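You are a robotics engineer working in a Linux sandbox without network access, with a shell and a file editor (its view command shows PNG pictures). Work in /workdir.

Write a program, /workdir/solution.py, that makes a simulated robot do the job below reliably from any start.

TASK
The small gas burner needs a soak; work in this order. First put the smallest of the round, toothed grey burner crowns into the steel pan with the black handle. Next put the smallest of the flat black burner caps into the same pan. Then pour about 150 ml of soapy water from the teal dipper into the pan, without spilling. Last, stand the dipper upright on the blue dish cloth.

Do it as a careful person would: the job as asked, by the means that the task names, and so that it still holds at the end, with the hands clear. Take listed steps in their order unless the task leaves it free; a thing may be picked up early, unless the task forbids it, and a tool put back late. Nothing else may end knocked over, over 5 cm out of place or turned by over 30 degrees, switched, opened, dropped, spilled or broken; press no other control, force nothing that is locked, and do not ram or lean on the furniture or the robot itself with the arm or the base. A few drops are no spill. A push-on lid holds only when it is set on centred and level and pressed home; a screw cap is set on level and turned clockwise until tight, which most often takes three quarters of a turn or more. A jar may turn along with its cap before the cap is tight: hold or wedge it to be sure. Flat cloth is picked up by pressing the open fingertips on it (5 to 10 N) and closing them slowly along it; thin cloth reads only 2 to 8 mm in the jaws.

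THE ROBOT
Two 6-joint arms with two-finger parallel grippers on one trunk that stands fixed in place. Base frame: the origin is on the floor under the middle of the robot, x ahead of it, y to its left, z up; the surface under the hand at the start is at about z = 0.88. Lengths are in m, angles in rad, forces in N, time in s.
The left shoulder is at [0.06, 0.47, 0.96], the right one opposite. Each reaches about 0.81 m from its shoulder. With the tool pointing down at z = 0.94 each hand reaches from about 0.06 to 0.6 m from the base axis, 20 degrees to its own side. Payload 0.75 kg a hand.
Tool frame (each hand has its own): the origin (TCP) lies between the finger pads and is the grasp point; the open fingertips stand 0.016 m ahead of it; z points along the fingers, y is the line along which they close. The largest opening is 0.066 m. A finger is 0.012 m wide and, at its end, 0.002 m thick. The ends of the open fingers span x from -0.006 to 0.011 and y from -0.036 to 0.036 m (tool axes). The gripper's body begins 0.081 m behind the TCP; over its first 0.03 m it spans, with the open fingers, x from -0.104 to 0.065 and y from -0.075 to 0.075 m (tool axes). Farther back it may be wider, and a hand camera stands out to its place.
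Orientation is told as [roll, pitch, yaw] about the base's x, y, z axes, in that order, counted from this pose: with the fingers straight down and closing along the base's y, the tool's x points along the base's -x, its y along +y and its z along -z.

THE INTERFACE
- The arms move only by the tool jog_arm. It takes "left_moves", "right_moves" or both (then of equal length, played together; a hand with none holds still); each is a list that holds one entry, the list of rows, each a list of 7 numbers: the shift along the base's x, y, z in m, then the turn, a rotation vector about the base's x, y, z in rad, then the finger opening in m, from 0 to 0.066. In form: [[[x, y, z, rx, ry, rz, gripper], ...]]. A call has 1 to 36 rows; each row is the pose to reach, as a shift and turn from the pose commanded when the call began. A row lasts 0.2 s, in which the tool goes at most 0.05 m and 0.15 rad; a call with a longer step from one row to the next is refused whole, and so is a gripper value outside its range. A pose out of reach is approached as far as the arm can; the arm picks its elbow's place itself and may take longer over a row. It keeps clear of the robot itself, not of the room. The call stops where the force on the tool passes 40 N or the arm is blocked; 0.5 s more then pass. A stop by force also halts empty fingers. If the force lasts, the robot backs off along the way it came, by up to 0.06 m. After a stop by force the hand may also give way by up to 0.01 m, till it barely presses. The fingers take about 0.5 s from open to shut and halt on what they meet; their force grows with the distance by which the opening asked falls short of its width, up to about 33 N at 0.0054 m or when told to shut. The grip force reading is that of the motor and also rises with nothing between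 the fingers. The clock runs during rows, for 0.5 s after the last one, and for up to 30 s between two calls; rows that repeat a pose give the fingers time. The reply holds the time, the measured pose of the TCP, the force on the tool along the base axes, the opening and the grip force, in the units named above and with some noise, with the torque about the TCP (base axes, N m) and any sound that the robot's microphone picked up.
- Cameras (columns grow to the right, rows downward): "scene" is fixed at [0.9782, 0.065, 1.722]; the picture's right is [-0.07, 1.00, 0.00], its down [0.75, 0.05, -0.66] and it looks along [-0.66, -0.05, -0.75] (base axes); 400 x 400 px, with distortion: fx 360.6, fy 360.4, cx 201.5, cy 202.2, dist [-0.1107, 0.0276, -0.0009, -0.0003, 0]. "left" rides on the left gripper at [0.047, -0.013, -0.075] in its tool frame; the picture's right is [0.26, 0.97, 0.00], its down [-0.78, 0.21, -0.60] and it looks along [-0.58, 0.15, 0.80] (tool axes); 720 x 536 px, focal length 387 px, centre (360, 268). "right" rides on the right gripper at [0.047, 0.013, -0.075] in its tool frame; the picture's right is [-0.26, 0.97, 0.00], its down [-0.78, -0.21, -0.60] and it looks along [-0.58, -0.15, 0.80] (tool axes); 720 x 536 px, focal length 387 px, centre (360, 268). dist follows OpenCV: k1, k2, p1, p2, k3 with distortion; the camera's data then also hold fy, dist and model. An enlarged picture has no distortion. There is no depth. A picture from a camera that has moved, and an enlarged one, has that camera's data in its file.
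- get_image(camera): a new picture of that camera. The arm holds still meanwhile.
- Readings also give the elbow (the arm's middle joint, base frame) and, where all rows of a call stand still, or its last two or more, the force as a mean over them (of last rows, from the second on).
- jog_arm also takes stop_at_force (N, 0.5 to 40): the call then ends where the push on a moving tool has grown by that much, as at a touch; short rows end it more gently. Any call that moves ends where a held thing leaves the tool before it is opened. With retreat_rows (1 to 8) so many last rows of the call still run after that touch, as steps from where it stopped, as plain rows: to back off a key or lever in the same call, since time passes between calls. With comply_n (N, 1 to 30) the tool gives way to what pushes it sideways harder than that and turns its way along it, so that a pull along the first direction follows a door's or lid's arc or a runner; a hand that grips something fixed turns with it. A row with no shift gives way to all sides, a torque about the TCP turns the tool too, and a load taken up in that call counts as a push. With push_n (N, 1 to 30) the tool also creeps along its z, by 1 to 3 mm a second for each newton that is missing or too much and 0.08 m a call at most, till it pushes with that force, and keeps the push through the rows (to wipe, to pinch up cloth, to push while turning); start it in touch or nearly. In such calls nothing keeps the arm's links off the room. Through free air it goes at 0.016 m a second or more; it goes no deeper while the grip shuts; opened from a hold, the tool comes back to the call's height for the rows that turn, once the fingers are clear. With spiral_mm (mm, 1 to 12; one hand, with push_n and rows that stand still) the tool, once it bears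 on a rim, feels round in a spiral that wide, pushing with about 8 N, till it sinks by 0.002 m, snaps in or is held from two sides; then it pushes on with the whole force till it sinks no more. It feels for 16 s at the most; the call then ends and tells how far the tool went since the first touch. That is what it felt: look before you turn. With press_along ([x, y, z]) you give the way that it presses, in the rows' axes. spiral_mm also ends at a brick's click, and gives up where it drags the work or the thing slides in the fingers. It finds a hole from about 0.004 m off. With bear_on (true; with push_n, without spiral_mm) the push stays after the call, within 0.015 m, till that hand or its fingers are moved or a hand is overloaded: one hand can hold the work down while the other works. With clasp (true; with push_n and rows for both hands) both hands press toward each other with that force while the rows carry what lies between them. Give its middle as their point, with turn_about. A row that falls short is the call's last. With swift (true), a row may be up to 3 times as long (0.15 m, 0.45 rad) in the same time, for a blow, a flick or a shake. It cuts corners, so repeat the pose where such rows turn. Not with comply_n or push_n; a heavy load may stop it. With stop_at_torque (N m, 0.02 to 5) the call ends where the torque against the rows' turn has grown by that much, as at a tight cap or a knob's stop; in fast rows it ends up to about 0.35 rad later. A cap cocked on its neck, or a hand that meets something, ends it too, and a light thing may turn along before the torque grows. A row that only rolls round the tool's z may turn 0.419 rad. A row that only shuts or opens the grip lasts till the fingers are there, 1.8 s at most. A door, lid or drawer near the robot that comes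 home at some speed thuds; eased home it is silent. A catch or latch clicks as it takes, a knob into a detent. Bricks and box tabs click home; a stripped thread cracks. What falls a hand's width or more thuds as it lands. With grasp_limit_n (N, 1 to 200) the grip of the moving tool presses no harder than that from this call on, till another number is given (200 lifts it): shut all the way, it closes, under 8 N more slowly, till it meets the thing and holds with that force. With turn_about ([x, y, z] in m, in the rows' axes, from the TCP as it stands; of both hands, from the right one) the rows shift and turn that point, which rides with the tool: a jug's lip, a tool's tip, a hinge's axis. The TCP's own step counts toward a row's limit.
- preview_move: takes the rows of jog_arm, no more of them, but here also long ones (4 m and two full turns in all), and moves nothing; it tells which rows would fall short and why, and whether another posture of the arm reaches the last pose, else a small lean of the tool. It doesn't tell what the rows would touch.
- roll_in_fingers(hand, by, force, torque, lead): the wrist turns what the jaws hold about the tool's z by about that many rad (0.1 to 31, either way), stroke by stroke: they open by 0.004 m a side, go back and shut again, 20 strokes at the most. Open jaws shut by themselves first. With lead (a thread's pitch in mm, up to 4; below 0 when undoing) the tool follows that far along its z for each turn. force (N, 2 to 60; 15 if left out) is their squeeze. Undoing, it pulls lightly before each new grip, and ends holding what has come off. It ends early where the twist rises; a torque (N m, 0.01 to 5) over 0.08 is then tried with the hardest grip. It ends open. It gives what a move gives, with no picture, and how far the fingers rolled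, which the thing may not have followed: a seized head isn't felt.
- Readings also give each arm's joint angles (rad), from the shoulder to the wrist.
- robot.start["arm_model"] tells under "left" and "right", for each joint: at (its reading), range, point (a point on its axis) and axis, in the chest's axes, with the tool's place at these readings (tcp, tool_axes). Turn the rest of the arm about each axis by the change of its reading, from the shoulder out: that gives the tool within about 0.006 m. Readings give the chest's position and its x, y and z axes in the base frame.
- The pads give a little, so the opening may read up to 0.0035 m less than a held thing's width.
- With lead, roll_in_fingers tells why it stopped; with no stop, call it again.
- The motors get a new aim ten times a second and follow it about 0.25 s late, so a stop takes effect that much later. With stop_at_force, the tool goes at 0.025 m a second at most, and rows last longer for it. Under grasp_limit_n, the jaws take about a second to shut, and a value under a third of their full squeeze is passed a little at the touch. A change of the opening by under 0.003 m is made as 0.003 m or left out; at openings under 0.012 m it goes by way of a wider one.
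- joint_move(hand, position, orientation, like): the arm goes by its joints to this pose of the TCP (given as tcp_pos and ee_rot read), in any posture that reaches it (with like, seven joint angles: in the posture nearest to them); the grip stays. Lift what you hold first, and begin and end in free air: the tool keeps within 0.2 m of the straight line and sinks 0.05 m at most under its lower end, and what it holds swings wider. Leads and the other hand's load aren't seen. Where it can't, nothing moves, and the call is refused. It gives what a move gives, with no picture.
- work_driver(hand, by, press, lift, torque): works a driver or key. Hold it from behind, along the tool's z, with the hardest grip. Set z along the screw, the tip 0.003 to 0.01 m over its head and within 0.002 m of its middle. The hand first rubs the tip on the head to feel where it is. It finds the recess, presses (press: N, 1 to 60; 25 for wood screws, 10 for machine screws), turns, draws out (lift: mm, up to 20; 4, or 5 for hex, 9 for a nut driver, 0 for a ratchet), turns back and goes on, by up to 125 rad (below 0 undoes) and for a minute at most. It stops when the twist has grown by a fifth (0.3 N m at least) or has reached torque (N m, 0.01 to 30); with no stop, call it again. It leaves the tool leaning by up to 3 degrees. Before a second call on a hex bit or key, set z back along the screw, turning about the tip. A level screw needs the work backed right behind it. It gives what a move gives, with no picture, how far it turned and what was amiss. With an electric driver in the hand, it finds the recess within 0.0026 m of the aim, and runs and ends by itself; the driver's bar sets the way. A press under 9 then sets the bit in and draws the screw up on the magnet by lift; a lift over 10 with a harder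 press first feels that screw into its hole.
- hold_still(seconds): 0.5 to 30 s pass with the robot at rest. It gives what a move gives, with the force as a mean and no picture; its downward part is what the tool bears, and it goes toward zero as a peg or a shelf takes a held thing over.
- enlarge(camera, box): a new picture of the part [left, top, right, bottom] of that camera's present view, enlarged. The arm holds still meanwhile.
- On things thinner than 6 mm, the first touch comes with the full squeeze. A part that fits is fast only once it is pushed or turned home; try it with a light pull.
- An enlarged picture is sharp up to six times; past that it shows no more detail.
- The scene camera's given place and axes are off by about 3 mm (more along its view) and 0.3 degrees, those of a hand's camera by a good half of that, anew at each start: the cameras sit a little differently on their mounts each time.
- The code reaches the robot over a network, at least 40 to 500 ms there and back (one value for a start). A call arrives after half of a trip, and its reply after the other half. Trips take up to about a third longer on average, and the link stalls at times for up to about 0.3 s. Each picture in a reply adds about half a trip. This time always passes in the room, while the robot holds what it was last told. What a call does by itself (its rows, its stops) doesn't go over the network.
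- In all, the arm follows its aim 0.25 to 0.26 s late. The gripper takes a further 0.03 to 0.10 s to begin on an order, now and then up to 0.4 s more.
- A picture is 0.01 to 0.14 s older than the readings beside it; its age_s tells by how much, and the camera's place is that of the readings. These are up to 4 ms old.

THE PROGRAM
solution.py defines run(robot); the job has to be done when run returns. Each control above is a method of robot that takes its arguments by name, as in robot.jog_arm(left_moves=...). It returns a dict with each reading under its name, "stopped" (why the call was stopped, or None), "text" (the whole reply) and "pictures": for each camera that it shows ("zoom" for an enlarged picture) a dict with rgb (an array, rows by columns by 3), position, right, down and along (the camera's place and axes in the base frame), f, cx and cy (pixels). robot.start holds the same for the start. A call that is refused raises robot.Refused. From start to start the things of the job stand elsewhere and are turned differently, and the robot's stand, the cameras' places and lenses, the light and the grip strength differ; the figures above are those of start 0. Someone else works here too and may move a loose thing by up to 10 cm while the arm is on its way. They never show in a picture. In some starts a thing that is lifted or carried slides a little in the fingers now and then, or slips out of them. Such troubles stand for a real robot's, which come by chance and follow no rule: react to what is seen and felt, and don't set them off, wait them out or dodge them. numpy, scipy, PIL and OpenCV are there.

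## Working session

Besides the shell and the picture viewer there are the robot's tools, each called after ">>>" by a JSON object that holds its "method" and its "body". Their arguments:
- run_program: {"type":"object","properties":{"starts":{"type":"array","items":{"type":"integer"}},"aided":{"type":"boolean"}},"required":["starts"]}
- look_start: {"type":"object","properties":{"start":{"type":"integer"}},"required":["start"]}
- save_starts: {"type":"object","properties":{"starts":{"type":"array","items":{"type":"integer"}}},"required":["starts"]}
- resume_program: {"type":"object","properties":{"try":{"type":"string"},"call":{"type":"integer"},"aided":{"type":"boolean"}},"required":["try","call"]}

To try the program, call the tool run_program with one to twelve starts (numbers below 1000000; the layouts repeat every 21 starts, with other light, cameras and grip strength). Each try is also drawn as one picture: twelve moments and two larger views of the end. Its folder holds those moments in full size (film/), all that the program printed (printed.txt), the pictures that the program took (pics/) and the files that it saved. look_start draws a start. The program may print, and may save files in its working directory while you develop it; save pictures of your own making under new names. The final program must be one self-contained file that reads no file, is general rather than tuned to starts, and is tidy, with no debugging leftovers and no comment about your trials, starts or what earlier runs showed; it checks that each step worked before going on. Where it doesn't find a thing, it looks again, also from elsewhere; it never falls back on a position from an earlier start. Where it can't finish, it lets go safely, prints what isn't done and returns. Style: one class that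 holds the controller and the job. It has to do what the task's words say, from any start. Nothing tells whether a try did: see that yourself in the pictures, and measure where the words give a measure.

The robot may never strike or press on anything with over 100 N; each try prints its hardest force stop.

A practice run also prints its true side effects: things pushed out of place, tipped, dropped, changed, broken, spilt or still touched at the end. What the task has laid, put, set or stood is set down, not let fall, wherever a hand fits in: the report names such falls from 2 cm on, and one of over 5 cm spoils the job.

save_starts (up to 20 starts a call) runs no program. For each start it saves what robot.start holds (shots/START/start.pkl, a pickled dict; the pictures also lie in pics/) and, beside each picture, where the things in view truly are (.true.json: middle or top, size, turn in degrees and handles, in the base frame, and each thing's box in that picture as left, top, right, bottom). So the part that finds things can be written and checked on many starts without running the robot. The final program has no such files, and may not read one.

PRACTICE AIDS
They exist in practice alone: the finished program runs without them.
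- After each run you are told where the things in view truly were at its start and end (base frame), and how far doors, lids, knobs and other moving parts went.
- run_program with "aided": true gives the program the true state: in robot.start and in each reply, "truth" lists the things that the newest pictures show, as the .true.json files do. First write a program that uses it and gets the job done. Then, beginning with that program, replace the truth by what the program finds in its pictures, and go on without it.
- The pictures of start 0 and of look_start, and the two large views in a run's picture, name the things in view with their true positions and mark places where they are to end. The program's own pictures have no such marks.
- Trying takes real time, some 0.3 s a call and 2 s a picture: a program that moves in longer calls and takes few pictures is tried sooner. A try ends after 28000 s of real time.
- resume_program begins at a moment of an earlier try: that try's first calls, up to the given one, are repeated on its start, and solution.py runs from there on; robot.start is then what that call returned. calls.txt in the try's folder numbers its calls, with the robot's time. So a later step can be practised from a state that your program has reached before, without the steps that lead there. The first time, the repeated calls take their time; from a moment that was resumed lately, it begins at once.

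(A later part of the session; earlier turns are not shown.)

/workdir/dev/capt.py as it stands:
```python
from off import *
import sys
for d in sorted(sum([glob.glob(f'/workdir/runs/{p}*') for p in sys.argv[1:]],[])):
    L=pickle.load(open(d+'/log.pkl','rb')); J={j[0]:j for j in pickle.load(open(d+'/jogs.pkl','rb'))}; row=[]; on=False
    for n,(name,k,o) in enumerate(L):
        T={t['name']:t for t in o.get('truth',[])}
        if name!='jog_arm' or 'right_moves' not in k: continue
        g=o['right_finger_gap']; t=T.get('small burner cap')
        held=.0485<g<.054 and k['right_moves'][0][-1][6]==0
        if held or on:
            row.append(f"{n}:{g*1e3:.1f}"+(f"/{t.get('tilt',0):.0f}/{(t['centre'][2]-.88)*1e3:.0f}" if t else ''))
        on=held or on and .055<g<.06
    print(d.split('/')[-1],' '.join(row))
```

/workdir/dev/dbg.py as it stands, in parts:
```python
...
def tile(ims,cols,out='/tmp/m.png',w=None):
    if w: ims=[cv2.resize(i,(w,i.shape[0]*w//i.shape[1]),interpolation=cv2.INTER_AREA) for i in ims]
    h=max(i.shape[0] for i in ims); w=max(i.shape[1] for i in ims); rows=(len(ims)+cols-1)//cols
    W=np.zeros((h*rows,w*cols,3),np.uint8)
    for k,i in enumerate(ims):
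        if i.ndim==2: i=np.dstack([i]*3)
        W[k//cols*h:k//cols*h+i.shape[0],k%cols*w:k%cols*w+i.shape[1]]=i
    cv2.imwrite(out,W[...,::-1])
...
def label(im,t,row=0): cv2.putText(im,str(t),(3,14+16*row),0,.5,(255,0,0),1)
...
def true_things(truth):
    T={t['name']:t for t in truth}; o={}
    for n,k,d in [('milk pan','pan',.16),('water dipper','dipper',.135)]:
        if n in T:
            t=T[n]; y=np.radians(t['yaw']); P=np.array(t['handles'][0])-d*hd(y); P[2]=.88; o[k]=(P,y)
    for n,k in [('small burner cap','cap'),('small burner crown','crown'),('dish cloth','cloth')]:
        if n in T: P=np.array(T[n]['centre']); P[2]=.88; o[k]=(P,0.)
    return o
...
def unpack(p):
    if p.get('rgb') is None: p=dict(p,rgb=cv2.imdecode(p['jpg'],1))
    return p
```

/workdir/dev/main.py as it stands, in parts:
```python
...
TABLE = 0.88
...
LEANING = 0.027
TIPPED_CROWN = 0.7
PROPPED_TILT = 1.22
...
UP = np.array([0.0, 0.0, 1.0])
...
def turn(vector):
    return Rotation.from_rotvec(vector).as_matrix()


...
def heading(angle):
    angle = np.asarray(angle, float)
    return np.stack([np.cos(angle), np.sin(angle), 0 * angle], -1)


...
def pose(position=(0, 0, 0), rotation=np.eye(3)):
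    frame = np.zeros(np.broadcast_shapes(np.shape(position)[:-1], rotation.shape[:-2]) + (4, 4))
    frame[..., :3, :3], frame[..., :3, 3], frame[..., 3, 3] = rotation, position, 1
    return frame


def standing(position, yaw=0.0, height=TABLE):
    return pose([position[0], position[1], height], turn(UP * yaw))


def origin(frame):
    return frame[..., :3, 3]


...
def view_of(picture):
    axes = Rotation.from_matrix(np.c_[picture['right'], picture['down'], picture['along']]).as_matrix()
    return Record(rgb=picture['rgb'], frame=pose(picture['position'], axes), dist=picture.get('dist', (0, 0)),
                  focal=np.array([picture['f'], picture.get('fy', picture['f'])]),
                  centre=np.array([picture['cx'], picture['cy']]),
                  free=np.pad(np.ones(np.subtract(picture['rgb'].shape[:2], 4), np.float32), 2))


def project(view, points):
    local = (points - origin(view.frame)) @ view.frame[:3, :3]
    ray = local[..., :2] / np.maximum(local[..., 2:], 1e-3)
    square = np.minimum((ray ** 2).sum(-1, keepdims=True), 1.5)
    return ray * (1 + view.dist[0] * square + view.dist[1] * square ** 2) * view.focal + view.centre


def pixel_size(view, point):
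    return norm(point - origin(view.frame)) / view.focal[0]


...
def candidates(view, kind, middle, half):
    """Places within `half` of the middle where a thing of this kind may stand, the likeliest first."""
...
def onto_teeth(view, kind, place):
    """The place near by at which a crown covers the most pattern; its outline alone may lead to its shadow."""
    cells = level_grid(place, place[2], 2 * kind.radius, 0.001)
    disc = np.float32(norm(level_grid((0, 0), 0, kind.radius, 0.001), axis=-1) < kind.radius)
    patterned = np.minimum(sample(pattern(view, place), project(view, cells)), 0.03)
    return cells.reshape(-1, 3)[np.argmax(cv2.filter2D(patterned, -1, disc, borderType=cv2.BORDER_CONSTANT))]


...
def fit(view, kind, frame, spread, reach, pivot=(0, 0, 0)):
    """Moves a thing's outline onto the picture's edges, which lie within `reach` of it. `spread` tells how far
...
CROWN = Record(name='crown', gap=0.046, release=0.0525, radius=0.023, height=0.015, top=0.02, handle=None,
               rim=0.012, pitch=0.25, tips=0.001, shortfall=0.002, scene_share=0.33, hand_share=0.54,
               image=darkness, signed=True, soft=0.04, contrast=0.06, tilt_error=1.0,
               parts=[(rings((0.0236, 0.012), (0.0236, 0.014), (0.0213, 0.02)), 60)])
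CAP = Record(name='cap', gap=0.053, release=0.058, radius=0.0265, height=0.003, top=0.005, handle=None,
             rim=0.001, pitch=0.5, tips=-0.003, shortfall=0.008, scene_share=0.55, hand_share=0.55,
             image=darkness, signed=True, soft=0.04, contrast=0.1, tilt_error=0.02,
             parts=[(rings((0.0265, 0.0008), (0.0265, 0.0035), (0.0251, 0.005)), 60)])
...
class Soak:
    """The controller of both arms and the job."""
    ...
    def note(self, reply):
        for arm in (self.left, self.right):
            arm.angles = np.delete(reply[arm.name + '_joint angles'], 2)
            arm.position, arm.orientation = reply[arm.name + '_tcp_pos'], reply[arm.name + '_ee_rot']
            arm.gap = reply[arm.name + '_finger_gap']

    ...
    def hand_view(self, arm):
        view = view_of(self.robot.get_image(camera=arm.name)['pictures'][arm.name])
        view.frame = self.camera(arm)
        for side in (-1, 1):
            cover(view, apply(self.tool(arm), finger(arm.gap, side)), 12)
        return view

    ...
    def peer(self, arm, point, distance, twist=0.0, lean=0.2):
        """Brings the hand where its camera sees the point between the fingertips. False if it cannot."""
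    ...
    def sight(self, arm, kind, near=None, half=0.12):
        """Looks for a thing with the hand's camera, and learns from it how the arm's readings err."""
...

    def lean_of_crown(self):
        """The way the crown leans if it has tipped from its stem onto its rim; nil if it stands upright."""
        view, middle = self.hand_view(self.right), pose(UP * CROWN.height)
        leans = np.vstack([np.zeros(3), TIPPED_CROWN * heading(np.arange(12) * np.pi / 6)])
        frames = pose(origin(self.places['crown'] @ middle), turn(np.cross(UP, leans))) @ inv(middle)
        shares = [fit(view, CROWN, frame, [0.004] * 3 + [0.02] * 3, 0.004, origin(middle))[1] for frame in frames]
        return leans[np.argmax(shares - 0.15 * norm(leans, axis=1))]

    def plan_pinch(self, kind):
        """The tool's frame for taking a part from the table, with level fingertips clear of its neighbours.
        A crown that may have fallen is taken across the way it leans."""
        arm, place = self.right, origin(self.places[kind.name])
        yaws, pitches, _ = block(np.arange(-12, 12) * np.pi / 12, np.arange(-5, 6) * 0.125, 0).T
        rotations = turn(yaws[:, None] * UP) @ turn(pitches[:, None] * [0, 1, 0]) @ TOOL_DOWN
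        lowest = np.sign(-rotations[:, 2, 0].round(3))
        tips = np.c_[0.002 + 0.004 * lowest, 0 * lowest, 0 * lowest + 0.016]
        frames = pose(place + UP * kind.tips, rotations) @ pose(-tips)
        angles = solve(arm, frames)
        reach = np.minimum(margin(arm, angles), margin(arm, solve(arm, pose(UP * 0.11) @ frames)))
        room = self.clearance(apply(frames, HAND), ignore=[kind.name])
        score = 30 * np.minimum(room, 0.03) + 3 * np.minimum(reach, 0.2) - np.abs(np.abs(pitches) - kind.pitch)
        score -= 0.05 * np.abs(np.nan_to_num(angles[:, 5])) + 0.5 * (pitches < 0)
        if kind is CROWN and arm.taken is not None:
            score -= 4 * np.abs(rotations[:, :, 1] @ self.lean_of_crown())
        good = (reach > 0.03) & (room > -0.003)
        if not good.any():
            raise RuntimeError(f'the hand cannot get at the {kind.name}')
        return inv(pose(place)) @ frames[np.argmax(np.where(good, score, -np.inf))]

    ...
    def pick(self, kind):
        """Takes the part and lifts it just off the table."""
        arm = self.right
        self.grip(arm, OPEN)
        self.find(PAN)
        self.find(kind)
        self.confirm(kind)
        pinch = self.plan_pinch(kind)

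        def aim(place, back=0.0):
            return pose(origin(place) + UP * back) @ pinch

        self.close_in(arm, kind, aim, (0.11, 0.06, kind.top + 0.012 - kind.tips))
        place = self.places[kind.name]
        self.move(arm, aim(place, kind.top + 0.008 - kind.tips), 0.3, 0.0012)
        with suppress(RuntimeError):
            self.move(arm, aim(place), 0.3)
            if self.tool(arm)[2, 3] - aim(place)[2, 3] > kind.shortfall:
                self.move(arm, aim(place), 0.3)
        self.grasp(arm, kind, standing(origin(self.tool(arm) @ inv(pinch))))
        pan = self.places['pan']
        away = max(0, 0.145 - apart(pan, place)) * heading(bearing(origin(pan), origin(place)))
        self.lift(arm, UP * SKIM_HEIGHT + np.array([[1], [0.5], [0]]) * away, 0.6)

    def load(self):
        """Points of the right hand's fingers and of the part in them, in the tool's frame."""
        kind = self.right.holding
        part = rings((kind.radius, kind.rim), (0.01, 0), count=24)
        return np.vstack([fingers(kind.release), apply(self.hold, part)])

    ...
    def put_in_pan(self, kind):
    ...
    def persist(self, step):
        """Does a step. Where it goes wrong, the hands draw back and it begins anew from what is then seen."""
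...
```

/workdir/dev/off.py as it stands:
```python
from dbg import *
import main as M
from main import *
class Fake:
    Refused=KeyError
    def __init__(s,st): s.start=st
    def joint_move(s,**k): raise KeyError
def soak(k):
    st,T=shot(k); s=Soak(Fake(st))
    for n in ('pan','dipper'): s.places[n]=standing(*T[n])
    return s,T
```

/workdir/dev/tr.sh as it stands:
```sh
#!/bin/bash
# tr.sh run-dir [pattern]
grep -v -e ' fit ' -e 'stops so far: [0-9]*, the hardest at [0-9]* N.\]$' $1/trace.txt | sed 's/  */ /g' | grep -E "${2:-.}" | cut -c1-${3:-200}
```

```bash
cd /workdir/dev; ./tr.sh ../runs/061_start251 'look_for\(pan.*True|sight\(right, pan|sight\(right, crown|grip\(right, 0[).]|take_deeper|lies_in' 230 | head -70; python capt.py 061;  python - <<'E'
from dbg import *
L=pickle.load(open('/workdir/runs/061_start251/log.pkl','rb'))
last=None
for n,(c,k,o) in enumerate(L):
    T=true_things(o.get('truth',[]))
    if 'pan' in T:
        p=np.r_[T['pan'][0][:2],np.degrees(T['pan'][1])]
        if last is None or np.abs(p-last)[:2].max()>.0015: print(n,c,p); last=p
E
```

```text
 [11-11 t13 c0.2] look_for(pan, [ 0.408 -0.076 0.951], 0.068) -> True err [ 0.3 5.2 -0. ] yaw 1.3
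 [45-45 t63 c0.3] sight(right, pan) -> True err [ 3.2 -15.4 1.8] yaw 6.0 dq [ 0.3 -0. -0.1 -8.1 1.6 -0.1] T [-3.6 3.4 0.8] m [-0.2 0.1 -0.2]
 [46-46 t65 c0.0] grip(right, 0.066) -> None gap 0.066 F [-7.0, -7.4, -4.7] z 1.0695
 [47-47 t65 c0.2] look_for(pan, [ 0.4104 -0.0967 0.8818], 0.02) -> True err [ 0.3 4.5 -0. ] yaw -1.8
 [50-50 t70 c0.3] sight(right, crown) -> True err [-3.2 5.1 0.4] yaw 0.7 dq [ 1.4 0.1 -0.1 -7.9 1.4 -0.3] T [-0.3 13.6 0.6] m [-0.5 0.2 -0.1]
 [53-53 t78 c0.4] sight(right, crown) -> True err [-2.8 3.3 0.8] yaw 0.1 dq [ 1.6 0.3 -0.2 -7.9 1.2 -0.2] T [-1.3 12.6 0.2] m [-0.8 -0.3 -0.3]
 [55-55 t81 c0.3] sight(right, crown) -> True err [-2.4 2.9 0.5] yaw 0.0 dq [ 1.6 0.4 -0.3 -8. 1.1 -0.1] T [-2. 12.1 -0.2] m [-0.9 -0.5 -0.3]
 [57-57 t83 c0.2] sight(right, crown) -> False err [75.6 47.9 0.5] yaw 0.0 dq [ 1.6 0.4 -0.3 -8. 1.1 -0.1] T [-2. 12.1 -0.2] m [-0.9 -0.5 -0.3]
 [61-61 t96 c0.0] grip(right, 0.066) -> None gap 0.066 F [9.0, 0.3, 5.5] z 1.1309
 [62-62 t96 c0.1] look_for(pan, [ 0.4075 -0.0769 0.88 ], 0.02) -> True err [ 0.3 5. -0. ] yaw 0.8
 [67-67 t100 c0.2] sight(right, crown) -> True err [-1.2 6.4 0.4] yaw 0.3 dq [ 1.9 0.3 -0.2 -8. 1.1 -0.1] T [ 0.1 10.7 -0.4] m [-0.9 -0.4 -0.2]
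 [70-70 t105 c0.3] sight(right, crown) -> True err [-1.3 5.3 0.5] yaw -0.0 dq [ 1.9 0.2 -0.3 -8. 1.1 -0.1] T [-0. 10.7 -1. ] m [-1. -0.4 -0.3]
 [72-72 t108 c0.3] sight(right, crown) -> True err [-1. 4.4 0.6] yaw -0.0 dq [ 1.9 0.2 -0.3 -8.1 1.1 0. ] T [-0.5 11.2 -1.6] m [-0.9 -0.3 -0.2]
 [74-74 t111 c0.3] sight(right, crown) -> True err [-0.7 4.1 0.5] yaw -0.1 dq [ 2. 0.2 -0.4 -8.3 1.1 0.1] T [-1. 11.5 -2.1] m [-0.9 -0.3 -0.1]
 [77-77 t117 c0.0] grip(right, 0) -> None gap 0.0462 F [2.6, 0.4, 7.7] z 0.8979
 [85-85 t141 c0.0] grip(right, 0.0525) -> None gap 0.052 F [6.8, 5.9, 6.0] z 0.9031
 [87-87 t147 c0.0] grip(right, 0.066) -> None gap 0.066 F [8.4, 9.3, 0.3] z 1.0069
 [90-90 t160 c0.3] sight(right, pan) -> True err [-1.6 7.7 0.9] yaw 2.8 dq [ 2. 0.4 -0.5 -8.4 1.1 0.1] T [-1.1 11.8 -1.7] m [-0.7 -0.3 -0.1]
 [87-91 t160 c0.4] lies_in_pan(crown) -> True err [ 3.4 5.2 -1. ] yaw 0.0 true rel [-2.4 2.2 5. ] tilt 0 pan [ 0.4064 -0.0832 0.88 ]
 [92-92 t163 c0.0] grip(right, 0.066) -> None gap 0.066 F [10.8, 10.1, 5.1] z 1.0712
 [93-93 t163 c0.1] look_for(pan, [ 0.4048 -0.0755 0.8809], 0.02) -> True err [-0.2 6.9 -0. ] yaw 2.9
 [108-108 t191 c0.0] grip(right, 0) -> None gap 0.0527 F [9.7, 1.4, 15.8] z 0.8952
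 [112-112 t205 c0.1] look_for(pan, [ 0.4062 -0.0763 0.88 ], 0.12) -> True err [-0.1 6.6 -0. ] yaw 3.8
 [117-117 t215 c0.0] grip(right, 0.058) -> None gap 0.0575 F [12.6, 3.4, -4.7] z 0.9158
 [121-121 t221 c0.0] grip(right, 0) -> None gap 0.0513 F [3.3, 1.4, -0.7] z 0.9115
 [110-123 t225 c0.3] take_deeper() -> None 
 [130-130 t256 c0.0] grip(right, 0.066) -> None gap 0.066 F [0.5, 0.0, 4.1] z 1.1307
 [132-132 t262 c0.3] sight(right, pan) -> True err [-2.1 5.9 1.7] yaw 1.2 dq [ 2. 0.3 -0.5 -8.4 1.3 0.2] T [-0.1 12.8 -2. ] m [ 0.1 -0.3 0.2]
 [135-135 t268 c0.3] sight(right, pan) -> True err [1.6 3.9 0.7] yaw -0.9 dq [ 2. 0.4 -0.6 -8.5 1.3 0.1] T [-0.2 12.4 -1.9] m [0.1 0.1 0.3]
 [139-139 t280 c0.2] sight(right, pan) -> True err [-1.5 7.1 0.9] yaw -0.3 dq [ 2. 0.4 -0.6 -8.4 1.4 0.1] T [-0.3 12.6 -1.8] m [-0.3 -0. 0.4]
 [130-140 t280 c1.2] lies_in_pan(cap) -> False true rel [-116.2 -344.6 0. ] tilt 180 pan [ 0.4072 -0.0784 0.88 ]
 [141-141 t283 c0.0] grip(right, 0.066) -> None gap 0.066 F [0.6, 0.0, -4.7] z 1.0771
 [142-142 t283 c0.1] look_for(pan, [ 0.4057 -0.0712 0.8809], 0.02) -> True err [ 0.2 6.3 -0. ] yaw 2.6
 [159-159 t314 c0.0] grip(right, 0) -> None gap 0.0527 F [1.6, 1.3, 15.9] z 0.8946
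 [163-163 t326 c0.1] look_for(pan, [ 0.4075 -0.0721 0.88 ], 0.12) -> True err [ 0.4 6.1 -0. ] yaw 5.3
 [168-168 t336 c0.0] grip(right, 0.058) -> None gap 0.0585 F [2.6, 0.7, 4.6] z 0.9100
 [171-171 t341 c0.0] grip(right, 0) -> None gap 0.0 F [-10.0, -4.1, 1.6] z 0.9099
 [172-172 t343 c0.0] grip(right, 0.066) -> None gap 0.066 F [-4.3, -3.7, 0.7] z 0.9097
 [161-172 t343] take_deeper() !! the fingers missed the cap
 [175-175 t356 c0.0] grip(right, 0.066) -> None gap 0.066 F [6.4, 0.8, -0.6] z 1.1310
 [176-176 t356 c0.1] look_for(pan, [ 0.4075 -0.0721 0.88 ], 0.02) -> True err [ 0.4 6.4 -0. ] yaw 1.0
 [210-210 t404 c0.0] grip(right, 0) -> None gap 0.0524 F [1.3, -1.3, 11.6] z 0.8959
 [214-214 t420 c0.1] look_for(pan, [ 0.4095 -0.0644 0.88 ], 0.12) -> True err [ 0.3 6.3 -0. ] yaw 2.1
 [219-219 t429 c0.0] grip(right, 0.058) -> None gap 0.0585 F [0.4, -0.6, 4.3] z 0.9067
 [221-221 t433 c0.0] grip(right, 0) -> None gap 0.0 F [-11.0, -6.0, 0.7] z 0.9105
 [222-222 t435 c0.0] grip(right, 0.066) -> None gap 0.066 F [-2.3, -3.1, 2.3] z 0.9103
 [212-222 t435] take_deeper() !! the fingers missed the cap
 [225-225 t448 c0.0] grip(right, 0.066) -> None gap 0.066 F [8.4, 0.5, 4.4] z 1.1281
 [226-226 t448 c0.1] look_for(pan, [ 0.4095 -0.0644 0.88 ], 0.02) -> True err [ 0.3 7.1 -0. ] yaw -1.1
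 [241-241 t482 c0.0] grip(right, 0) -> None gap 0.0524 F [-2.6, -3.6, 9.5] z 0.8954
 [243-242 t484 c0.0] take_deeper() -> None 
 [244-244 t489 c0.3] look_for(pan, [ 0.4113 -0.0571 0.88 ], 0.12) -> True err [0.2 6.9 0. ] yaw -1.3
 [248-248 t499 c0.0] grip(right, 0.058) -> None gap 0.0581 F [-8.3, -6.5, 1.6] z 0.9226
 [250-250 t505 c0.0] grip(right, 0.066) -> None gap 0.066 F [-0.7, -0.2, -6.7] z 1.0232
 [253-253 t518 c0.5] sight(right, pan) -> True err [-1. 5.8 0.8] yaw 1.1 dq [ 2.5 0.7 -0.7 -8.7 1.4 -0.1] T [ 1.5 11.4 -0.6] m [-0.5 -0.4 0.4]
 [250-254 t518 c0.6] lies_in_pan(cap) -> True err [ 0.7 5.3 -21. ] yaw 0.0 true rel [ 5. 8.2 25. ] tilt 180 pan [ 0.41 -0.0642 0.88 ]
061_start251 108:52.7/0/2 109:52.4/1/21 110:52.4/40/34 111:52.7/69/43 113:52.7/69/29 114:52.7/70/27 115:52.7/71/26 116:52.7/70/26 117:57.5/66/25 118:57.5/66/25 119:57.5/66/25 120:57.5/66/25 121:51.3/66/27 122:51.3/66/42 123:50.7/66/54 124:50.3/24/55 125:2.4/109/28 159:52.7/180/2 160:52.7/179/23 161:52.7/146/33 162:52.4/114/40 164:52.4/113/26 165:52.4/113/25 166:52.4/115/25 167:52.4/117/25 168:58.5/180/2 169:58.5/180/2 170:58.5/180/2 171:0.0/180/2 210:52.4/179/3 211:52.4/179/23 212:52.4/134/34 213:52.4/113/36 215:52.4/113/25 216:52.4/126/23 217:52.4/127/23 218:52.4/127/22 219:58.5/180/2 220:58.5/180/2 221:0.0/180/2 241:52.4/179/3 242:52.4/179/24 243:52.4/162/37 245:52.4/177/48 246:52.4/177/43 247:52.4/177/29 248:58.1/180/27 249:58.5/180/27 250:66.0/180/27
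0 start [ 0.4072 -0.0814  3.    ]
86 jog_arm [ 0.4064 -0.0832  4.    ]
114 jog_arm [ 0.4072 -0.0784  3.    ]
165 jog_arm [ 0.4081 -0.0746  2.    ]
167 jog_arm [ 0.409  -0.0708  1.    ]
216 jog_arm [ 0.411  -0.0642 -1.    ]
```

>>> {"method": "save_starts", "body": {"starts": [254]}}

```text
shots/254: start.pkl, pics/000_scene.true.json, pics/000_right.true.json, pics/000_left.true.json
```

```bash
cd /workdir/dev; cat > exp14.py <<'E'

_describe=Soak.describe
ST=pickle.load(open('/workdir/shots/254/start.pkl','rb'))
_init=Soak.__init__
def init(s,robot):
    real=robot.start; robot.start=ST; note=Soak.note; first=[True]
    def n(s,r):
        note(s,real if first and first.pop() else r)
    s.note=lambda r:n(s,r)
    _init(s,robot)
Soak.__init__=init
def experiment(s):
    global TRIES
    TRIES=4
    s.right.taken=standing((.28,-.223))
    s.find_cloth=lambda:None
    for step in (s.survey,lambda:s.put_in_pan(CROWN),lambda:s.put_in_pan(CAP)): s.persist(step)
E
cat main.py harness.py exp14.py > ../solution.py
```

```text
(no output)
```

>>> {"method": "resume_program", "body": {"try": "059_start254", "call": 57, "aided": true}}

```text
start 254: the program ran to its end; ended at 324 s after 127 calls; force stops 0; side effects: none; picture: runs/063_start254/film.png
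truly, at the start (base frame, m): small burner crown middle [0.28, -0.223, 0.89], turned -93.0 degrees; milk pan middle [0.515, -0.063, 0.929], turned 0.0 degrees; small burner cap middle [0.443, -0.236, 0.882], turned 179.0 degrees; water dipper middle [0.322, 0.261, 0.925], turned 97.0 degrees; dish cloth middle [0.628, 0.113, 0.881], its own corners [[0.521, 0.21, 0.881], [0.529, 0.013, 0.881], [0.728, 0.02, 0.881], [0.72, 0.217, 0.881]], 100% lying open
truly, at the end (base frame, m): small burner crown middle [0.27, -0.216, 0.903], turned 180.0 degrees; milk pan middle [0.515, -0.063, 0.929], turned 0.0 degrees; small burner cap middle [0.443, -0.236, 0.882], turned 179.0 degrees; water dipper middle [0.322, 0.261, 0.925], turned 97.0 degrees; dish cloth middle [0.628, 0.113, 0.881], its own corners [[0.521, 0.21, 0.881], [0.529, 0.013, 0.881], [0.728, 0.02, 0.881], [0.72, 0.217, 0.881]], 100% lying open; soap bar middle [0.659, -0.357, 0.893], turned -36.0 degrees; wok burner crown middle [0.672, -0.253, 0.891], turned -90.0 degrees
truly, parts that move: top drawer slides from 0 (shut) to 475 (open) mm: 0 at the start, 0 to 0 on the way, 0 at the end; cleaning cupboard door turns from 0 (shut) to 108 (open) degrees: 0 at the start, 0 to 0 on the way, 0 at the end
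Trying again: the fingers missed the crown.
Trying again: the hand does not see the crown where it was thought to be.
Trying again: the crown is nowhere to be seen.
~^^^^^^
  File "solution.py", line 1502, in g
    try: r=f(s,*a,**k)
           ~^^^^^^^^^^
  File "solution.py", line 808, in confirm
    raise RuntimeError(f'the hand does not see the {kind.name} where it was thought to be')
RuntimeError: the hand does not see the crown where it was thought to be
```

```bash
cd /workdir/dev; ./tr.sh ../runs/063_start254 'crown|grip|move' 200 | head -40; python - <<'E'
from dbg import *
L=pickle.load(open('/workdir/runs/063_start254/log.pkl','rb'))
last=None
for n,(c,k,o) in enumerate(L):
    for t in o.get('truth',[]):
        if t['name']=='small burner crown':
            x=(t['centre'],t.get('tilt'),t.get('yaw'),t.get('foot_top_z'))
            if x!=last: print(n,c,x); last=x
E
```

```text
 [15-15 t117 c0.1] look_for(crown, [ 0.447 -0.217 0.895], 0.023) -> False 
 [16-16 t117 c0.1] look_for(crown, [ 0.615 -0.111 0.895], 0.023) -> False 
 [17-17 t117 c0.1] look_for(crown, [ 0.273 -0.197 0.895], 0.023) -> True err [-7.5 1.4 10. ] yaw 0.2
 [14-17 t117 c0.4] find(crown) -> None 
 [27-27 t149 c0.0] grip(right, 0.066) -> None gap 0.0658 F [-8.2, -10.4, -5.4] z 1.0701
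 [29-29 t149 c0.1] look_for(crown, [ 0.2615 -0.2106 0.88 ], 0.02) -> True err [-7.6 1.3 10. ] yaw 0.5
 [29-29 t149 c0.1] find(crown) -> None 
 [31-31 t154 c0.4] sight(right, crown) -> True err [-11. -3. 13.1] yaw 0.4 dq [-0.4 -0.2 0.4 2. -1.2 0.8] T [-2.5 3.1 -2.1] m [-1.4 -1.6 0.4]
 [30-31 t154 c0.5] look_down(crown, 0) -> True 
 [30-31 t154 c0.5] confirm(crown) -> None 
 [32-32 t154 c0.6] lean_of_crown() -> [-0.7 0. 0. ] 
 [32-32 t154 c0.7] plan_pinch(crown) -> <[0.002 0. 0.017] y180 l14.3> 
 [34-34 t161 c0.0] move(right, <[ 0.26 -0.215 1.0101] y180 l14.3>, 0.5, 0.003) -> None miss [ 0.2 -1. -0.9] [-0.3 -0. -0.1] F [2.7, 1.1, 4.3] m 0.52
 [35-35 t161 c0.4] sight(right, crown) -> True err [-1.8 4.7 8.9] yaw 0.2 dq [-0.1 -0.2 0.8 1.9 -1.5 0.8] T [-2.5 1.9 0.5] m [-1.4 -3. 0.7]
 [36-36 t164 c0.0] move(right, <[ 0.2692 -0.2073 0.9559] y180 l14.3>, 0.5, 0.003) -> None miss [ 0.1 -0.1 1. ] [-0.1 0. 0.4] F [1.2, 0.9, 6.9] m 0.68
 [37-37 t164 c0.4] sight(right, crown) -> True err [-3.4 2.4 9.9] yaw -0.0 dq [-0. -0.2 0.9 1.9 -1.8 0.9] T [-3.2 1.7 1.2] m [-1.2 -3.2 0.7]
 [38-38 t167 c0.0] move(right, <[ 0.2676 -0.2096 0.9279] y180 l14.3>, 0.5, 0.003) -> None miss [-0.2 -1.6 -0.5] [ 0.2 -0.2 -0.4] F [1.6, 1.8, 6.9] m 0.78
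 [39-39 t167 c0.5] sight(right, crown) -> True err [-3.7 1.5 10.3] yaw -0.2 dq [-0. -0.2 0.9 1.8 -1.9 1. ] T [-4. 1.9 1. ] m [-1.2 -3.2 0.8]
 [40-41 t170 c0.0] move(right, <[ 0.2673 -0.2105 0.9243] y180 l14.3>, 0.3, 0.0012) -> None miss [ 0.7 0. -0.6] [ 0.1 -0. 0.1] F [1.5, 2.2, -7.8] m 0.78
 [42-42 t172 c0.0] move(right, <[ 0.2673 -0.2105 0.8973] y180 l14.3>, 0.3) -> None miss [-0. 0.3 1.7] [ 0.2 -0.1 0.1] F [2.8, 1.9, 7.0] m 0.86
 [43-43 t174 c0.0] grip(right, 0) -> None gap 0.0171 F [0.2, -1.0, 5.9] z 0.8980
 [44-44 t176 c0.0] grip(right, 0.066) -> None gap 0.0661 F [1.4, 0.5, 6.6] z 0.8970
 [27-44 t176] pick(crown) !! the fingers missed the crown
[27-44 t176] put_in_pan(crown) !! the fingers missed the crown
 [45-45 t180 c0.0] move(right, <[ 0.2915 -0.2108 0.9939] y-180 l14.4>, 0.5) -> None miss [-1.1 -0.1 0. ] [-0.2 0.1 -0.1] F [0.4, 0.0, -8.7] m 0.54
 [47-47 t189 c0.0] grip(right, 0.066) -> None gap 0.0661 F [1.9, 9.6, 5.1] z 1.1325
 [49-49 t189 c0.1] look_for(crown, [ 0.2653 -0.2105 0.8803], 0.02) -> True err [-7.5 0.4 3. ] yaw 0.1
 [49-49 t189 c0.1] find(crown) -> None 
 [51-51 t192 c0.3] sight(right, crown) -> False err [-7.5 0.4 3. ] yaw 0.1 dq [-0. -0.2 0.9 1.8 -1.9 1. ] T [-4. 1.9 1. ] m [-1.2 -3.2 0.8]
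 [50-51 t192 c0.4] look_down(crown, 0) -> False 
 [53-53 t198 c0.4] sight(right, crown) -> False err [-7.5 0.4 3. ] yaw 0.1 dq [-0. -0.2 0.9 1.8 -1.9 1. ] T [-4. 1.9 1. ] m [-1.2 -3.2 0.8]
 [52-53 t198 c0.4] look_down(crown, 1.2) -> False 
 [50-53 t198] confirm(crown) !! the hand does not see the crown where it was thought to be
 [47-53 t198] pick(crown) !! the hand does not see the crown where it was thought to be
[47-53 t198] put_in_pan(crown) !! the hand does not see the crown where it was thought to be
 [55-55 t203 c0.0] grip(right, 0.066) -> None gap 0.0661 F [1.7, 2.7, -3.9] z 1.1315
 [55-65 t226 c1.0] lies_in_pan(crown) -> False true rel [-170. -156. -3.] tilt 90 pan [ 0.44 -0.06 0.88]
 [66-66 t228 c0.0] grip(right, 0.066) -> None gap 0.0661 F [-6.7, -8.1, -2.9] z 1.0737
 [70-70 t236 c0.1] look_for(crown, [ 0.447 -0.217 0.895], 0.023) -> False 
 [71-71 t236 c0.1] look_for(crown, [ 0.615 -0.111 0.895], 0.023) -> False 
0 start ([0.269, -0.212, 0.892], 29, -105.0, [0.87, 0.914])
43 jog_arm ([0.27, -0.213, 0.904], 95, 146.0, [0.876, 0.932])
44 jog_arm ([0.27, -0.216, 0.903], 90, 180.0, [0.877, 0.93])
```

```bash
cd /workdir/dev; cat > t84.py <<'E'
from t68 import *
np.set_printoptions(precision=2)
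AZ=np.arange(12)*np.pi/6
def shares(v,fr,tilt):
    mid=pose(UP*CROWN.height); LE=np.vstack([np.zeros(3),tilt*heading(AZ)])
    return np.array([fit(v,CROWN,pose(origin(fr@mid),turn(np.cross(UP,l)))@inv(mid),(0.004,0.004,0.004,0.02,0.02,0.02),0.004,UP*CROWN.height)[1] for l in LE])
V=[]
d='/workdir/runs/059_start254/pics/'
for n in ['079_zoom','081_right','085_right','088_right','091_right']:
    v=load(d+n+'.png'); p=candidates(v,CROWN,np.r_[.29,-.2,TABLE],.06)[0]
    fr,sh=fit(v,CROWN,standing(onto_teeth(v,CROWN,p)),(0.01,0.01,0.01,0.02,0.02,0.05),.005); V.append((n,v,standing(origin(fr),0,fr[2,3])))
d='/workdir/runs/063_start254/'; L=pickle.load(open(d+'log.pkl','rb')); best={}
for F in pickle.load(open(d+'fits.pkl','rb')):
    if F[1]=='crown' and F[0] in (17,29,31,35,37,39) and F[5]>best.get(F[0],(0,)*6)[5]: best[F[0]]=F
ims=[]
for n,F in best.items():
    cam,pic=list(L[n][2]['pictures'].items())[0]; v=view_of(unpack(pic)); v.frame=F[2]; V.append((f'{n}_{cam}',v,standing(origin(F[4]))))
for n,v,fr in V:
    c=project(v,origin(fr)+UP*.015).astype(int); r=int(.04/pixel_size(v,origin(fr))); im=cv2.resize(cv2.copyMakeBorder(v.rgb,200,200,200,200,0)[c[1]-r+200:c[1]+r+200,c[0]-r+200:c[0]+r+200],(240,240),interpolation=cv2.INTER_CUBIC); label(im,n); ims.append(im)
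for tilt in (.5,.6):
    print(tilt,'   up ',np.degrees(AZ).round())
    for n,v,fr in V: S=shares(v,fr,tilt); print(f'{n:10}',S,np.argmax(S[1:])*30)
tile(ims,6)
E
python t84.py
```

```text
0.5    up  [  0.  30.  60.  90. 120. 150. 180. 210. 240. 270. 300. 330.]
079_zoom   [0.55 0.5  0.45 0.52 0.55 0.62 0.58 0.53 0.48 0.48 0.43 0.25 0.3 ] 120
081_right  [0.52 0.47 0.57 0.47 0.6  0.55 0.6  0.58 0.53 0.58 0.47 0.45 0.5 ] 90
085_right  [0.62 0.52 0.65 0.67 0.73 0.73 0.53 0.7  0.67 0.83 0.77 0.55 0.5 ] 240
088_right  [0.58 0.45 0.62 0.63 0.83 0.78 0.6  0.53 0.68 0.92 0.73 0.57 0.5 ] 240
091_right  [0.67 0.6  0.55 0.77 0.63 0.7  0.62 0.65 0.67 0.65 0.65 0.53 0.48] 60
17_zoom    [0.55 0.47 0.42 0.5  0.58 0.62 0.6  0.53 0.52 0.52 0.43 0.32 0.38] 120
29_zoom    [0.52 0.52 0.42 0.5  0.62 0.52 0.6  0.53 0.48 0.47 0.43 0.48 0.42] 90
31_right   [0.48 0.47 0.33 0.3  0.47 0.6  0.58 0.67 0.67 0.63 0.7  0.72 0.53] 300
35_right   [0.72 0.5  0.55 0.68 0.75 0.8  0.63 0.58 0.8  0.93 0.65 0.48 0.42] 240
37_right   [0.77 0.53 0.55 0.8  0.78 0.78 0.68 0.65 0.88 0.82 0.72 0.65 0.62] 210
39_right   [0.7  0.47 0.53 0.75 0.82 0.8  0.72 0.7  0.85 0.82 0.53 0.58 0.4 ] 210
0.6    up  [  0.  30.  60.  90. 120. 150. 180. 210. 240. 270. 300. 330.]
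079_zoom   [0.55 0.48 0.38 0.45 0.43 0.53 0.6  0.45 0.52 0.48 0.42 0.3  0.28] 150
081_right  [0.52 0.5  0.42 0.52 0.82 0.5  0.6  0.53 0.58 0.55 0.48 0.42 0.48] 90
085_right  [0.62 0.38 0.45 0.6  0.82 0.57 0.6  0.62 0.62 0.87 0.57 0.58 0.43] 240
088_right  [0.58 0.6  0.47 0.52 0.73 0.72 0.65 0.6  0.7  0.88 0.67 0.52 0.48] 240
091_right  [0.67 0.4  0.55 0.62 0.63 0.63 0.68 0.57 0.63 0.83 0.67 0.58 0.4 ] 240
17_zoom    [0.55 0.48 0.37 0.4  0.4  0.52 0.48 0.45 0.52 0.48 0.43 0.28 0.35] 120
29_zoom    [0.52 0.45 0.42 0.48 0.43 0.52 0.53 0.47 0.55 0.5  0.42 0.3  0.33] 210
31_right   [0.48 0.48 0.35 0.37 0.43 0.62 0.57 0.63 0.67 0.67 0.7  0.62 0.47] 270
35_right   [0.72 0.53 0.45 0.65 0.88 0.58 0.5  0.6  0.68 0.95 0.48 0.53 0.5 ] 240
37_right   [0.77 0.6  0.52 0.58 0.88 0.72 0.7  0.6  0.72 0.77 0.65 0.52 0.52] 90
39_right   [0.7  0.53 0.53 0.67 0.8  0.65 0.62 0.67 0.88 0.72 0.63 0.58 0.5 ] 210
```

View /tmp/m.png

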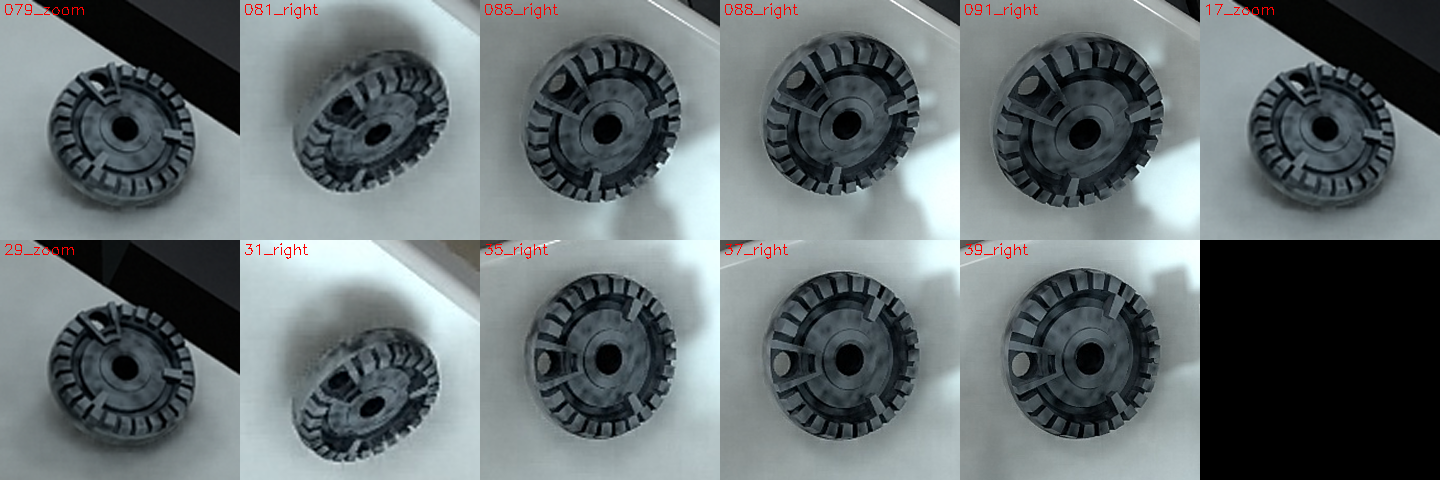

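```bash
cd /workdir/dev; cat > fix35.py <<'E'
s=open('main.py').read()
def rep(a,b):
    global s
    assert s.count(a)==1,(s.count(a),a)
    s=s.replace(a,b)
a=s.index("    def lean_of_crown(self):"); b=s.index("    def plan_pinch(")
s=s[:a]+'''    def lean_of_crown(self):
        """The line along which the crown leans if it has tipped from its stem onto its rim; nil if it stands
        upright. Seen from straight above, a lean to either side narrows its outline alike."""
        arm, middle = self.right, pose(UP * CROWN.height)
        if self.peer(arm, origin(self.places['crown']), 0.12, lean=-0.3):
            self.sight(arm, CROWN)
        view, place = self.hand_view(arm), origin(self.places['crown'] @ middle)

        def share(lean):
            frames = pose(place, turn(np.cross(UP, [lean, -lean]))) @ inv(middle)
            return sum(fit(view, CROWN, frame, [0.004] * 3 + [0.03] * 3, 0.004, origin(middle))[1] for frame in frames)

        return max([np.zeros(3), *TIPPED_CROWN * heading(np.arange(12) * np.pi / 12)], key=share)

'''+s[b:]
rep("TIPPED_CROWN = 0.7","TIPPED_CROWN = 0.52")
rep('''        if kind is CROWN and arm.taken is not None:
            score -= 4 * np.abs(rotations[:, :, 1] @ self.lean_of_crown())
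''','''        score -= 5 * np.abs(rotations[:, :, 1] @ lean)
''')
rep('''    def plan_pinch(self, kind):
        """The tool's frame for taking a part from the table, with level fingertips clear of its neighbours.
        A crown that may have fallen is taken across the way it leans."""
''','''    def plan_pinch(self, kind, lean):
        """The tool's frame for taking a part from the table across its lean, with level fingertips clear of its
        neighbours."""
''')
rep('''        pinch = self.plan_pinch(kind)
''','''        may_have_tipped = kind is CROWN and arm.taken is not None
        pinch = self.plan_pinch(kind, self.lean_of_crown() if may_have_tipped else np.zeros(3))
''')
open('main.py','w').write(s)
E
python fix35.py; awk 'length>120' main.py; cat main.py harness.py exp14.py > ../solution.py
```

```text
(no output)
```

>>> {"method": "resume_program", "body": {"try": "059_start254", "call": 57, "aided": true}}

```text
start 254: the program ran to its end; ended at 475 s after 211 calls; force stops 0; side effects: none; picture: runs/064_start254/film.png
truly, at the start (base frame, m): small burner crown middle [0.28, -0.223, 0.89], turned -93.0 degrees; milk pan middle [0.515, -0.063, 0.929], turned 0.0 degrees; small burner cap middle [0.443, -0.236, 0.882], turned 179.0 degrees; water dipper middle [0.322, 0.261, 0.925], turned 97.0 degrees; dish cloth middle [0.628, 0.113, 0.881], its own corners [[0.521, 0.21, 0.881], [0.529, 0.013, 0.881], [0.728, 0.02, 0.881], [0.72, 0.217, 0.881]], 100% lying open
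truly, at the end (base frame, m): small burner crown middle [0.438, -0.064, 0.895], turned -118.0 degrees; milk pan middle [0.514, -0.063, 0.929], turned -1.0 degrees; small burner cap middle [0.461, -0.133, 0.906], turned -4.0 degrees; water dipper middle [0.322, 0.261, 0.925], turned 97.0 degrees; dish cloth middle [0.628, 0.113, 0.881], its own corners [[0.521, 0.21, 0.881], [0.529, 0.013, 0.881], [0.728, 0.02, 0.881], [0.72, 0.217, 0.881]], 100% lying open; wok burner ring middle [0.615, -0.528, 0.883], turned -90.0 degrees; soap bar middle [0.659, -0.357, 0.893], turned -36.0 degrees
truly, parts that move: top drawer slides from 0 (shut) to 475 (open) mm: 0 at the start, 0 to 0 on the way, 0 at the end; medium burner knob turns from 0 (shut) to 270 (open) degrees: 0 at the start, 0 to 0 on the way, 0 at the end
Trying again: the cap is not where it was.
Trying again: the cap slipped out of the hand.
Trying again: the cap is nowhere to be seen.
ion.py", line 932, in pick
    self.find(kind)
    ~~~~~~~~~^^^^^^
  File "solution.py", line 1508, in g
    try: r=f(s,*a,**k)
           ~^^^^^^^^^^
  File "solution.py", line 755, in find
    raise RuntimeError(f'the {kind.name} is nowhere to be seen')
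RuntimeError: the cap is nowhere to be seen
```

```bash
cd /workdir/dev; ./tr.sh ../runs/064_start254 'lean_of|plan_pinch|grip\(right, 0[).]|take_deeper|lies_in|follow|!!' 200 | head -50; python capt.py 064; ls ../runs/064_start254/pics/*.png | xargs -n1 basename | tr '\n' ' '
```

```text
 [27-27 t149 c0.0] grip(right, 0.066) -> None gap 0.0658 F [-9.8, -11.9, -6.8] z 1.0687
 [32-34 t157 c1.4] lean_of_crown() -> [0.1346 0.5023 0. ] 
 [35-34 t157 c0.0] plan_pinch(crown, [0.1346 0.5023 0. ]) -> <[-0.0005 -0.002 0.017 ] y75 l14.3> 
 [45-45 t184 c0.0] grip(right, 0) -> None gap 0.0464 F [1.7, -2.0, 7.2] z 0.8977
 [46-46 t186] follow at [ 0.2626 -0.21 0.9196] miss [-0.6 -0.2 -3.1] q3 2.19 gap 0.0464
 [47-47 t190] follow at [ 0.3284 -0.1461 0.9263] miss [0. 0.3 2.8] q3 1.82 gap 0.0464
 [49-49 t194] follow at [ 0.4384 -0.0584 0.9267] miss [ 1.5 -2.7 0.8] q3 1.00 gap 0.0464
 [50-50 t195] follow at [ 0.4348 -0.0537 0.9201] miss [-2. 2.1 -0.9] q3 1.00 gap 0.0464
 [51-51 t197] follow at [ 0.437 -0.0557 0.9195] miss [ 0.1 0. -1.4] q3 1.00 gap 0.0464
 [52-52 t199] follow at [ 0.4397 -0.0585 0.9081] miss [ 2.9 -2.8 2.2] q3 1.03 gap 0.0464
 [53-53 t200] follow at [ 0.4342 -0.0542 0.9064] miss [-2.6 1.5 0.5] q3 1.03 gap 0.0464
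 [54-54 t201] follow at [ 0.4376 -0.0553 0.9041] miss [ 0.7 0.4 -1.8] q3 1.04 gap 0.0464
 [55-55 t203 c0.0] grip(right, 0.0525) -> None gap 0.0525 F [0.1, 0.1, 4.1] z 0.9041
 [57-57 t209 c0.0] grip(right, 0.066) -> None gap 0.0661 F [-0.7, -1.2, -8.3] z 1.0067
 [57-61 t222 c0.3] lies_in_pan(crown) -> True err [-5.3 4.1 -1. ] yaw 0.0 true rel [-1. -6. 5.] tilt 0 pan [ 0.44 -0.06 0.88]
 [62-62 t224 c0.0] grip(right, 0.066) -> None gap 0.0661 F [15.2, 16.0, 7.3] z 1.0697
 [67-66 t227 c0.0] plan_pinch(cap, [0. 0. 0.]) -> <[ 0.0051 -0.003 0.012 ] y150 l28.6> 
 [62-74 t242] pick(cap) !! the cap is not where it was
[62-74 t242] put_in_pan(cap) !! the cap is not where it was
 [78-78 t256 c0.0] grip(right, 0.066) -> None gap 0.0661 F [3.1, 8.8, 8.0] z 1.1289
 [83-82 t262 c0.1] plan_pinch(cap, [0. 0. 0.]) -> <[ 0.0042 -0.0042 0.012 ] y135 l28.6> 
 [94-94 t283 c0.0] grip(right, 0) -> None gap 0.0522 F [8.8, 1.7, 8.1] z 0.8948
 [95-95 t285] follow at [ 0.4996 -0.2299 0.9141] miss [-0.6 0.7 -5.7] q3 1.00 gap 0.0522
 [96-97 t296] follow at [ 0.4703 -0.1798 0.9306] miss [ 0.4 -0.8 -0.2] q3 1.43 gap 0.0522
 [99-99 t299] follow at [ 0.4594 -0.1495 0.9205] miss [-2.2 -1.4 1.7] q3 1.45 gap 0.0522
 [100-100 t300] follow at [ 0.4621 -0.1465 0.9198] miss [0.4 1.5 1. ] q3 1.43 gap 0.0522
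 [101-101 t302] follow at [ 0.4619 -0.1401 0.9165] miss [2.3 0.2 0.7] q3 1.42 gap 0.0522
 [102-102 t303] follow at [ 0.4604 -0.1402 0.9143] miss [ 0.9 0.1 -1.5] q3 1.42 gap 0.0522
 [103-103 t305] follow at [ 0.4575 -0.1406 0.9146] miss [-2. -0.3 -1.2] q3 1.43 gap 0.0522
 [104-104 t306 c0.0] grip(right, 0.058) -> None gap 0.0583 F [16.3, 7.5, -3.7] z 0.9149
 [106-106 t310 c0.0] grip(right, 0) -> None gap 0.0528 F [-2.8, -3.5, 4.1] z 0.9105
 [107-107 t312] move(right, <[ 0.4576 -0.1366 0.927 ] y-75 l41.3>, 0.5) !! the cap slipped out of the hand
 [96-107 t312] take_deeper() !! the cap slipped out of the hand
[78-107 t312] put_in_pan(cap) !! the cap slipped out of the hand
 [111-111 t325 c0.0] grip(right, 0.066) -> None gap 0.0658 F [0.2, 0.7, 3.6] z 1.1350
 [111-121 t348 c1.4] lies_in_pan(cap) -> False true rel [ 22. -74.8 -10. ] tilt 67 pan [ 0.439 -0.0582 0.88 ]
 [122-122 t350 c0.0] grip(right, 0.066) -> None gap 0.0658 F [16.5, 21.1, 10.5] z 1.0733
 [124-160 t395] find(cap) !! the cap is nowhere to be seen
 [122-160 t395] pick(cap) !! the cap is nowhere to be seen
[111-160 t395] put_in_pan(cap) !! the cap is nowhere to be seen
 [162-162 t403 c0.0] grip(right, 0.066) -> None gap 0.0658 F [0.1, -7.2, -9.9] z 1.1282
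 [162-172 t425 c1.2] lies_in_pan(cap) -> False true rel [ 22. -74.8 -10. ] tilt 67 pan [ 0.439 -0.0582 0.88 ]
 [173-173 t428 c0.0] grip(right, 0.066) -> None gap 0.0658 F [-4.2, -6.9, -3.5] z 1.0728
 [175-211 t475] find(cap) !! the cap is nowhere to be seen
 [173-211 t475] pick(cap) !! the cap is nowhere to be seen
[162-211 t475] put_in_pan(cap) !! the cap is nowhere to be seen
064_start254 94:52.2/0/2 95:52.2/1/22 96:52.2/40/37 97:52.2/71/43 99:52.2/71/32 100:52.2/70/31 101:52.2/71/28 102:52.2/71/26 103:52.2/71/27 104:58.3/71/26 105:58.3/71/26 106:52.8/71/26 107:0.0/67/26
083_scene.png 084_zoom.png 085_zoom.png 086_zoom.png 087_zoom.png 088_scene.png 089_zoom.png 090_scene.png 091_zoom.png 092_scene.png 093_zoom.png 094_zoom.png 095_zoom.png 097_right.png 100_right.png 104_right.png 106_right.png 109_zoom.png 110_zoom.png 112_right.png 115_right.png 116_right.png 121_right.png 123_right.png 125_right.png 132_zoom.png 147_right.png 148_right.png 150_zoom.png 151_zoom.png 153_right.png 158_right.png 160_right.png 162_right.png 168_zoom.png 169_zoom.png 171_right.png 175_right.png 178_right.png 180_right.png 189_zoom.png 206_right.png 207_right.png 210_right.png 211_right.png 214_right.png 215_right.png 217_zoom.png 220_scene.png 221_zoom.png 222_zoom.png 223_zoom.png 224_zoom.png 225_zoom.png 226_zoom.png 227_zoom.png 228_zoom.png 229_scene.png 230_zoom.png 231_zoom.png 232_zoom.png 233_zoom.png 234_zoom.png 235_zoom.png 236_zoom.png 237_zoom.png 239_right.png 241_right.png 243_right.png 245_right.png 248_right.png 250_right.png 252_right.png 254_right.png 256_right.png 261_right.png 262_right.png 264_right.png 265_right.png 269_right.png 270_right.png 272_zoom.png 274_scene.png 275_zoom.png 276_zoom.png 277_zoom.png 278_zoom.png 279_zoom.png 280_zoom.png 281_zoom.png 282_zoom.png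 283_scene.png 284_zoom.png 285_zoom.png 286_zoom.png 287_zoom.png 288_zoom.png 289_zoom.png 290_zoom.png 291_zoom.png 293_right.png 295_right.png 297_right.png 299_right.png 301_right.png 304_right.png 306_right.png 308_right.png 310_right.png 
```

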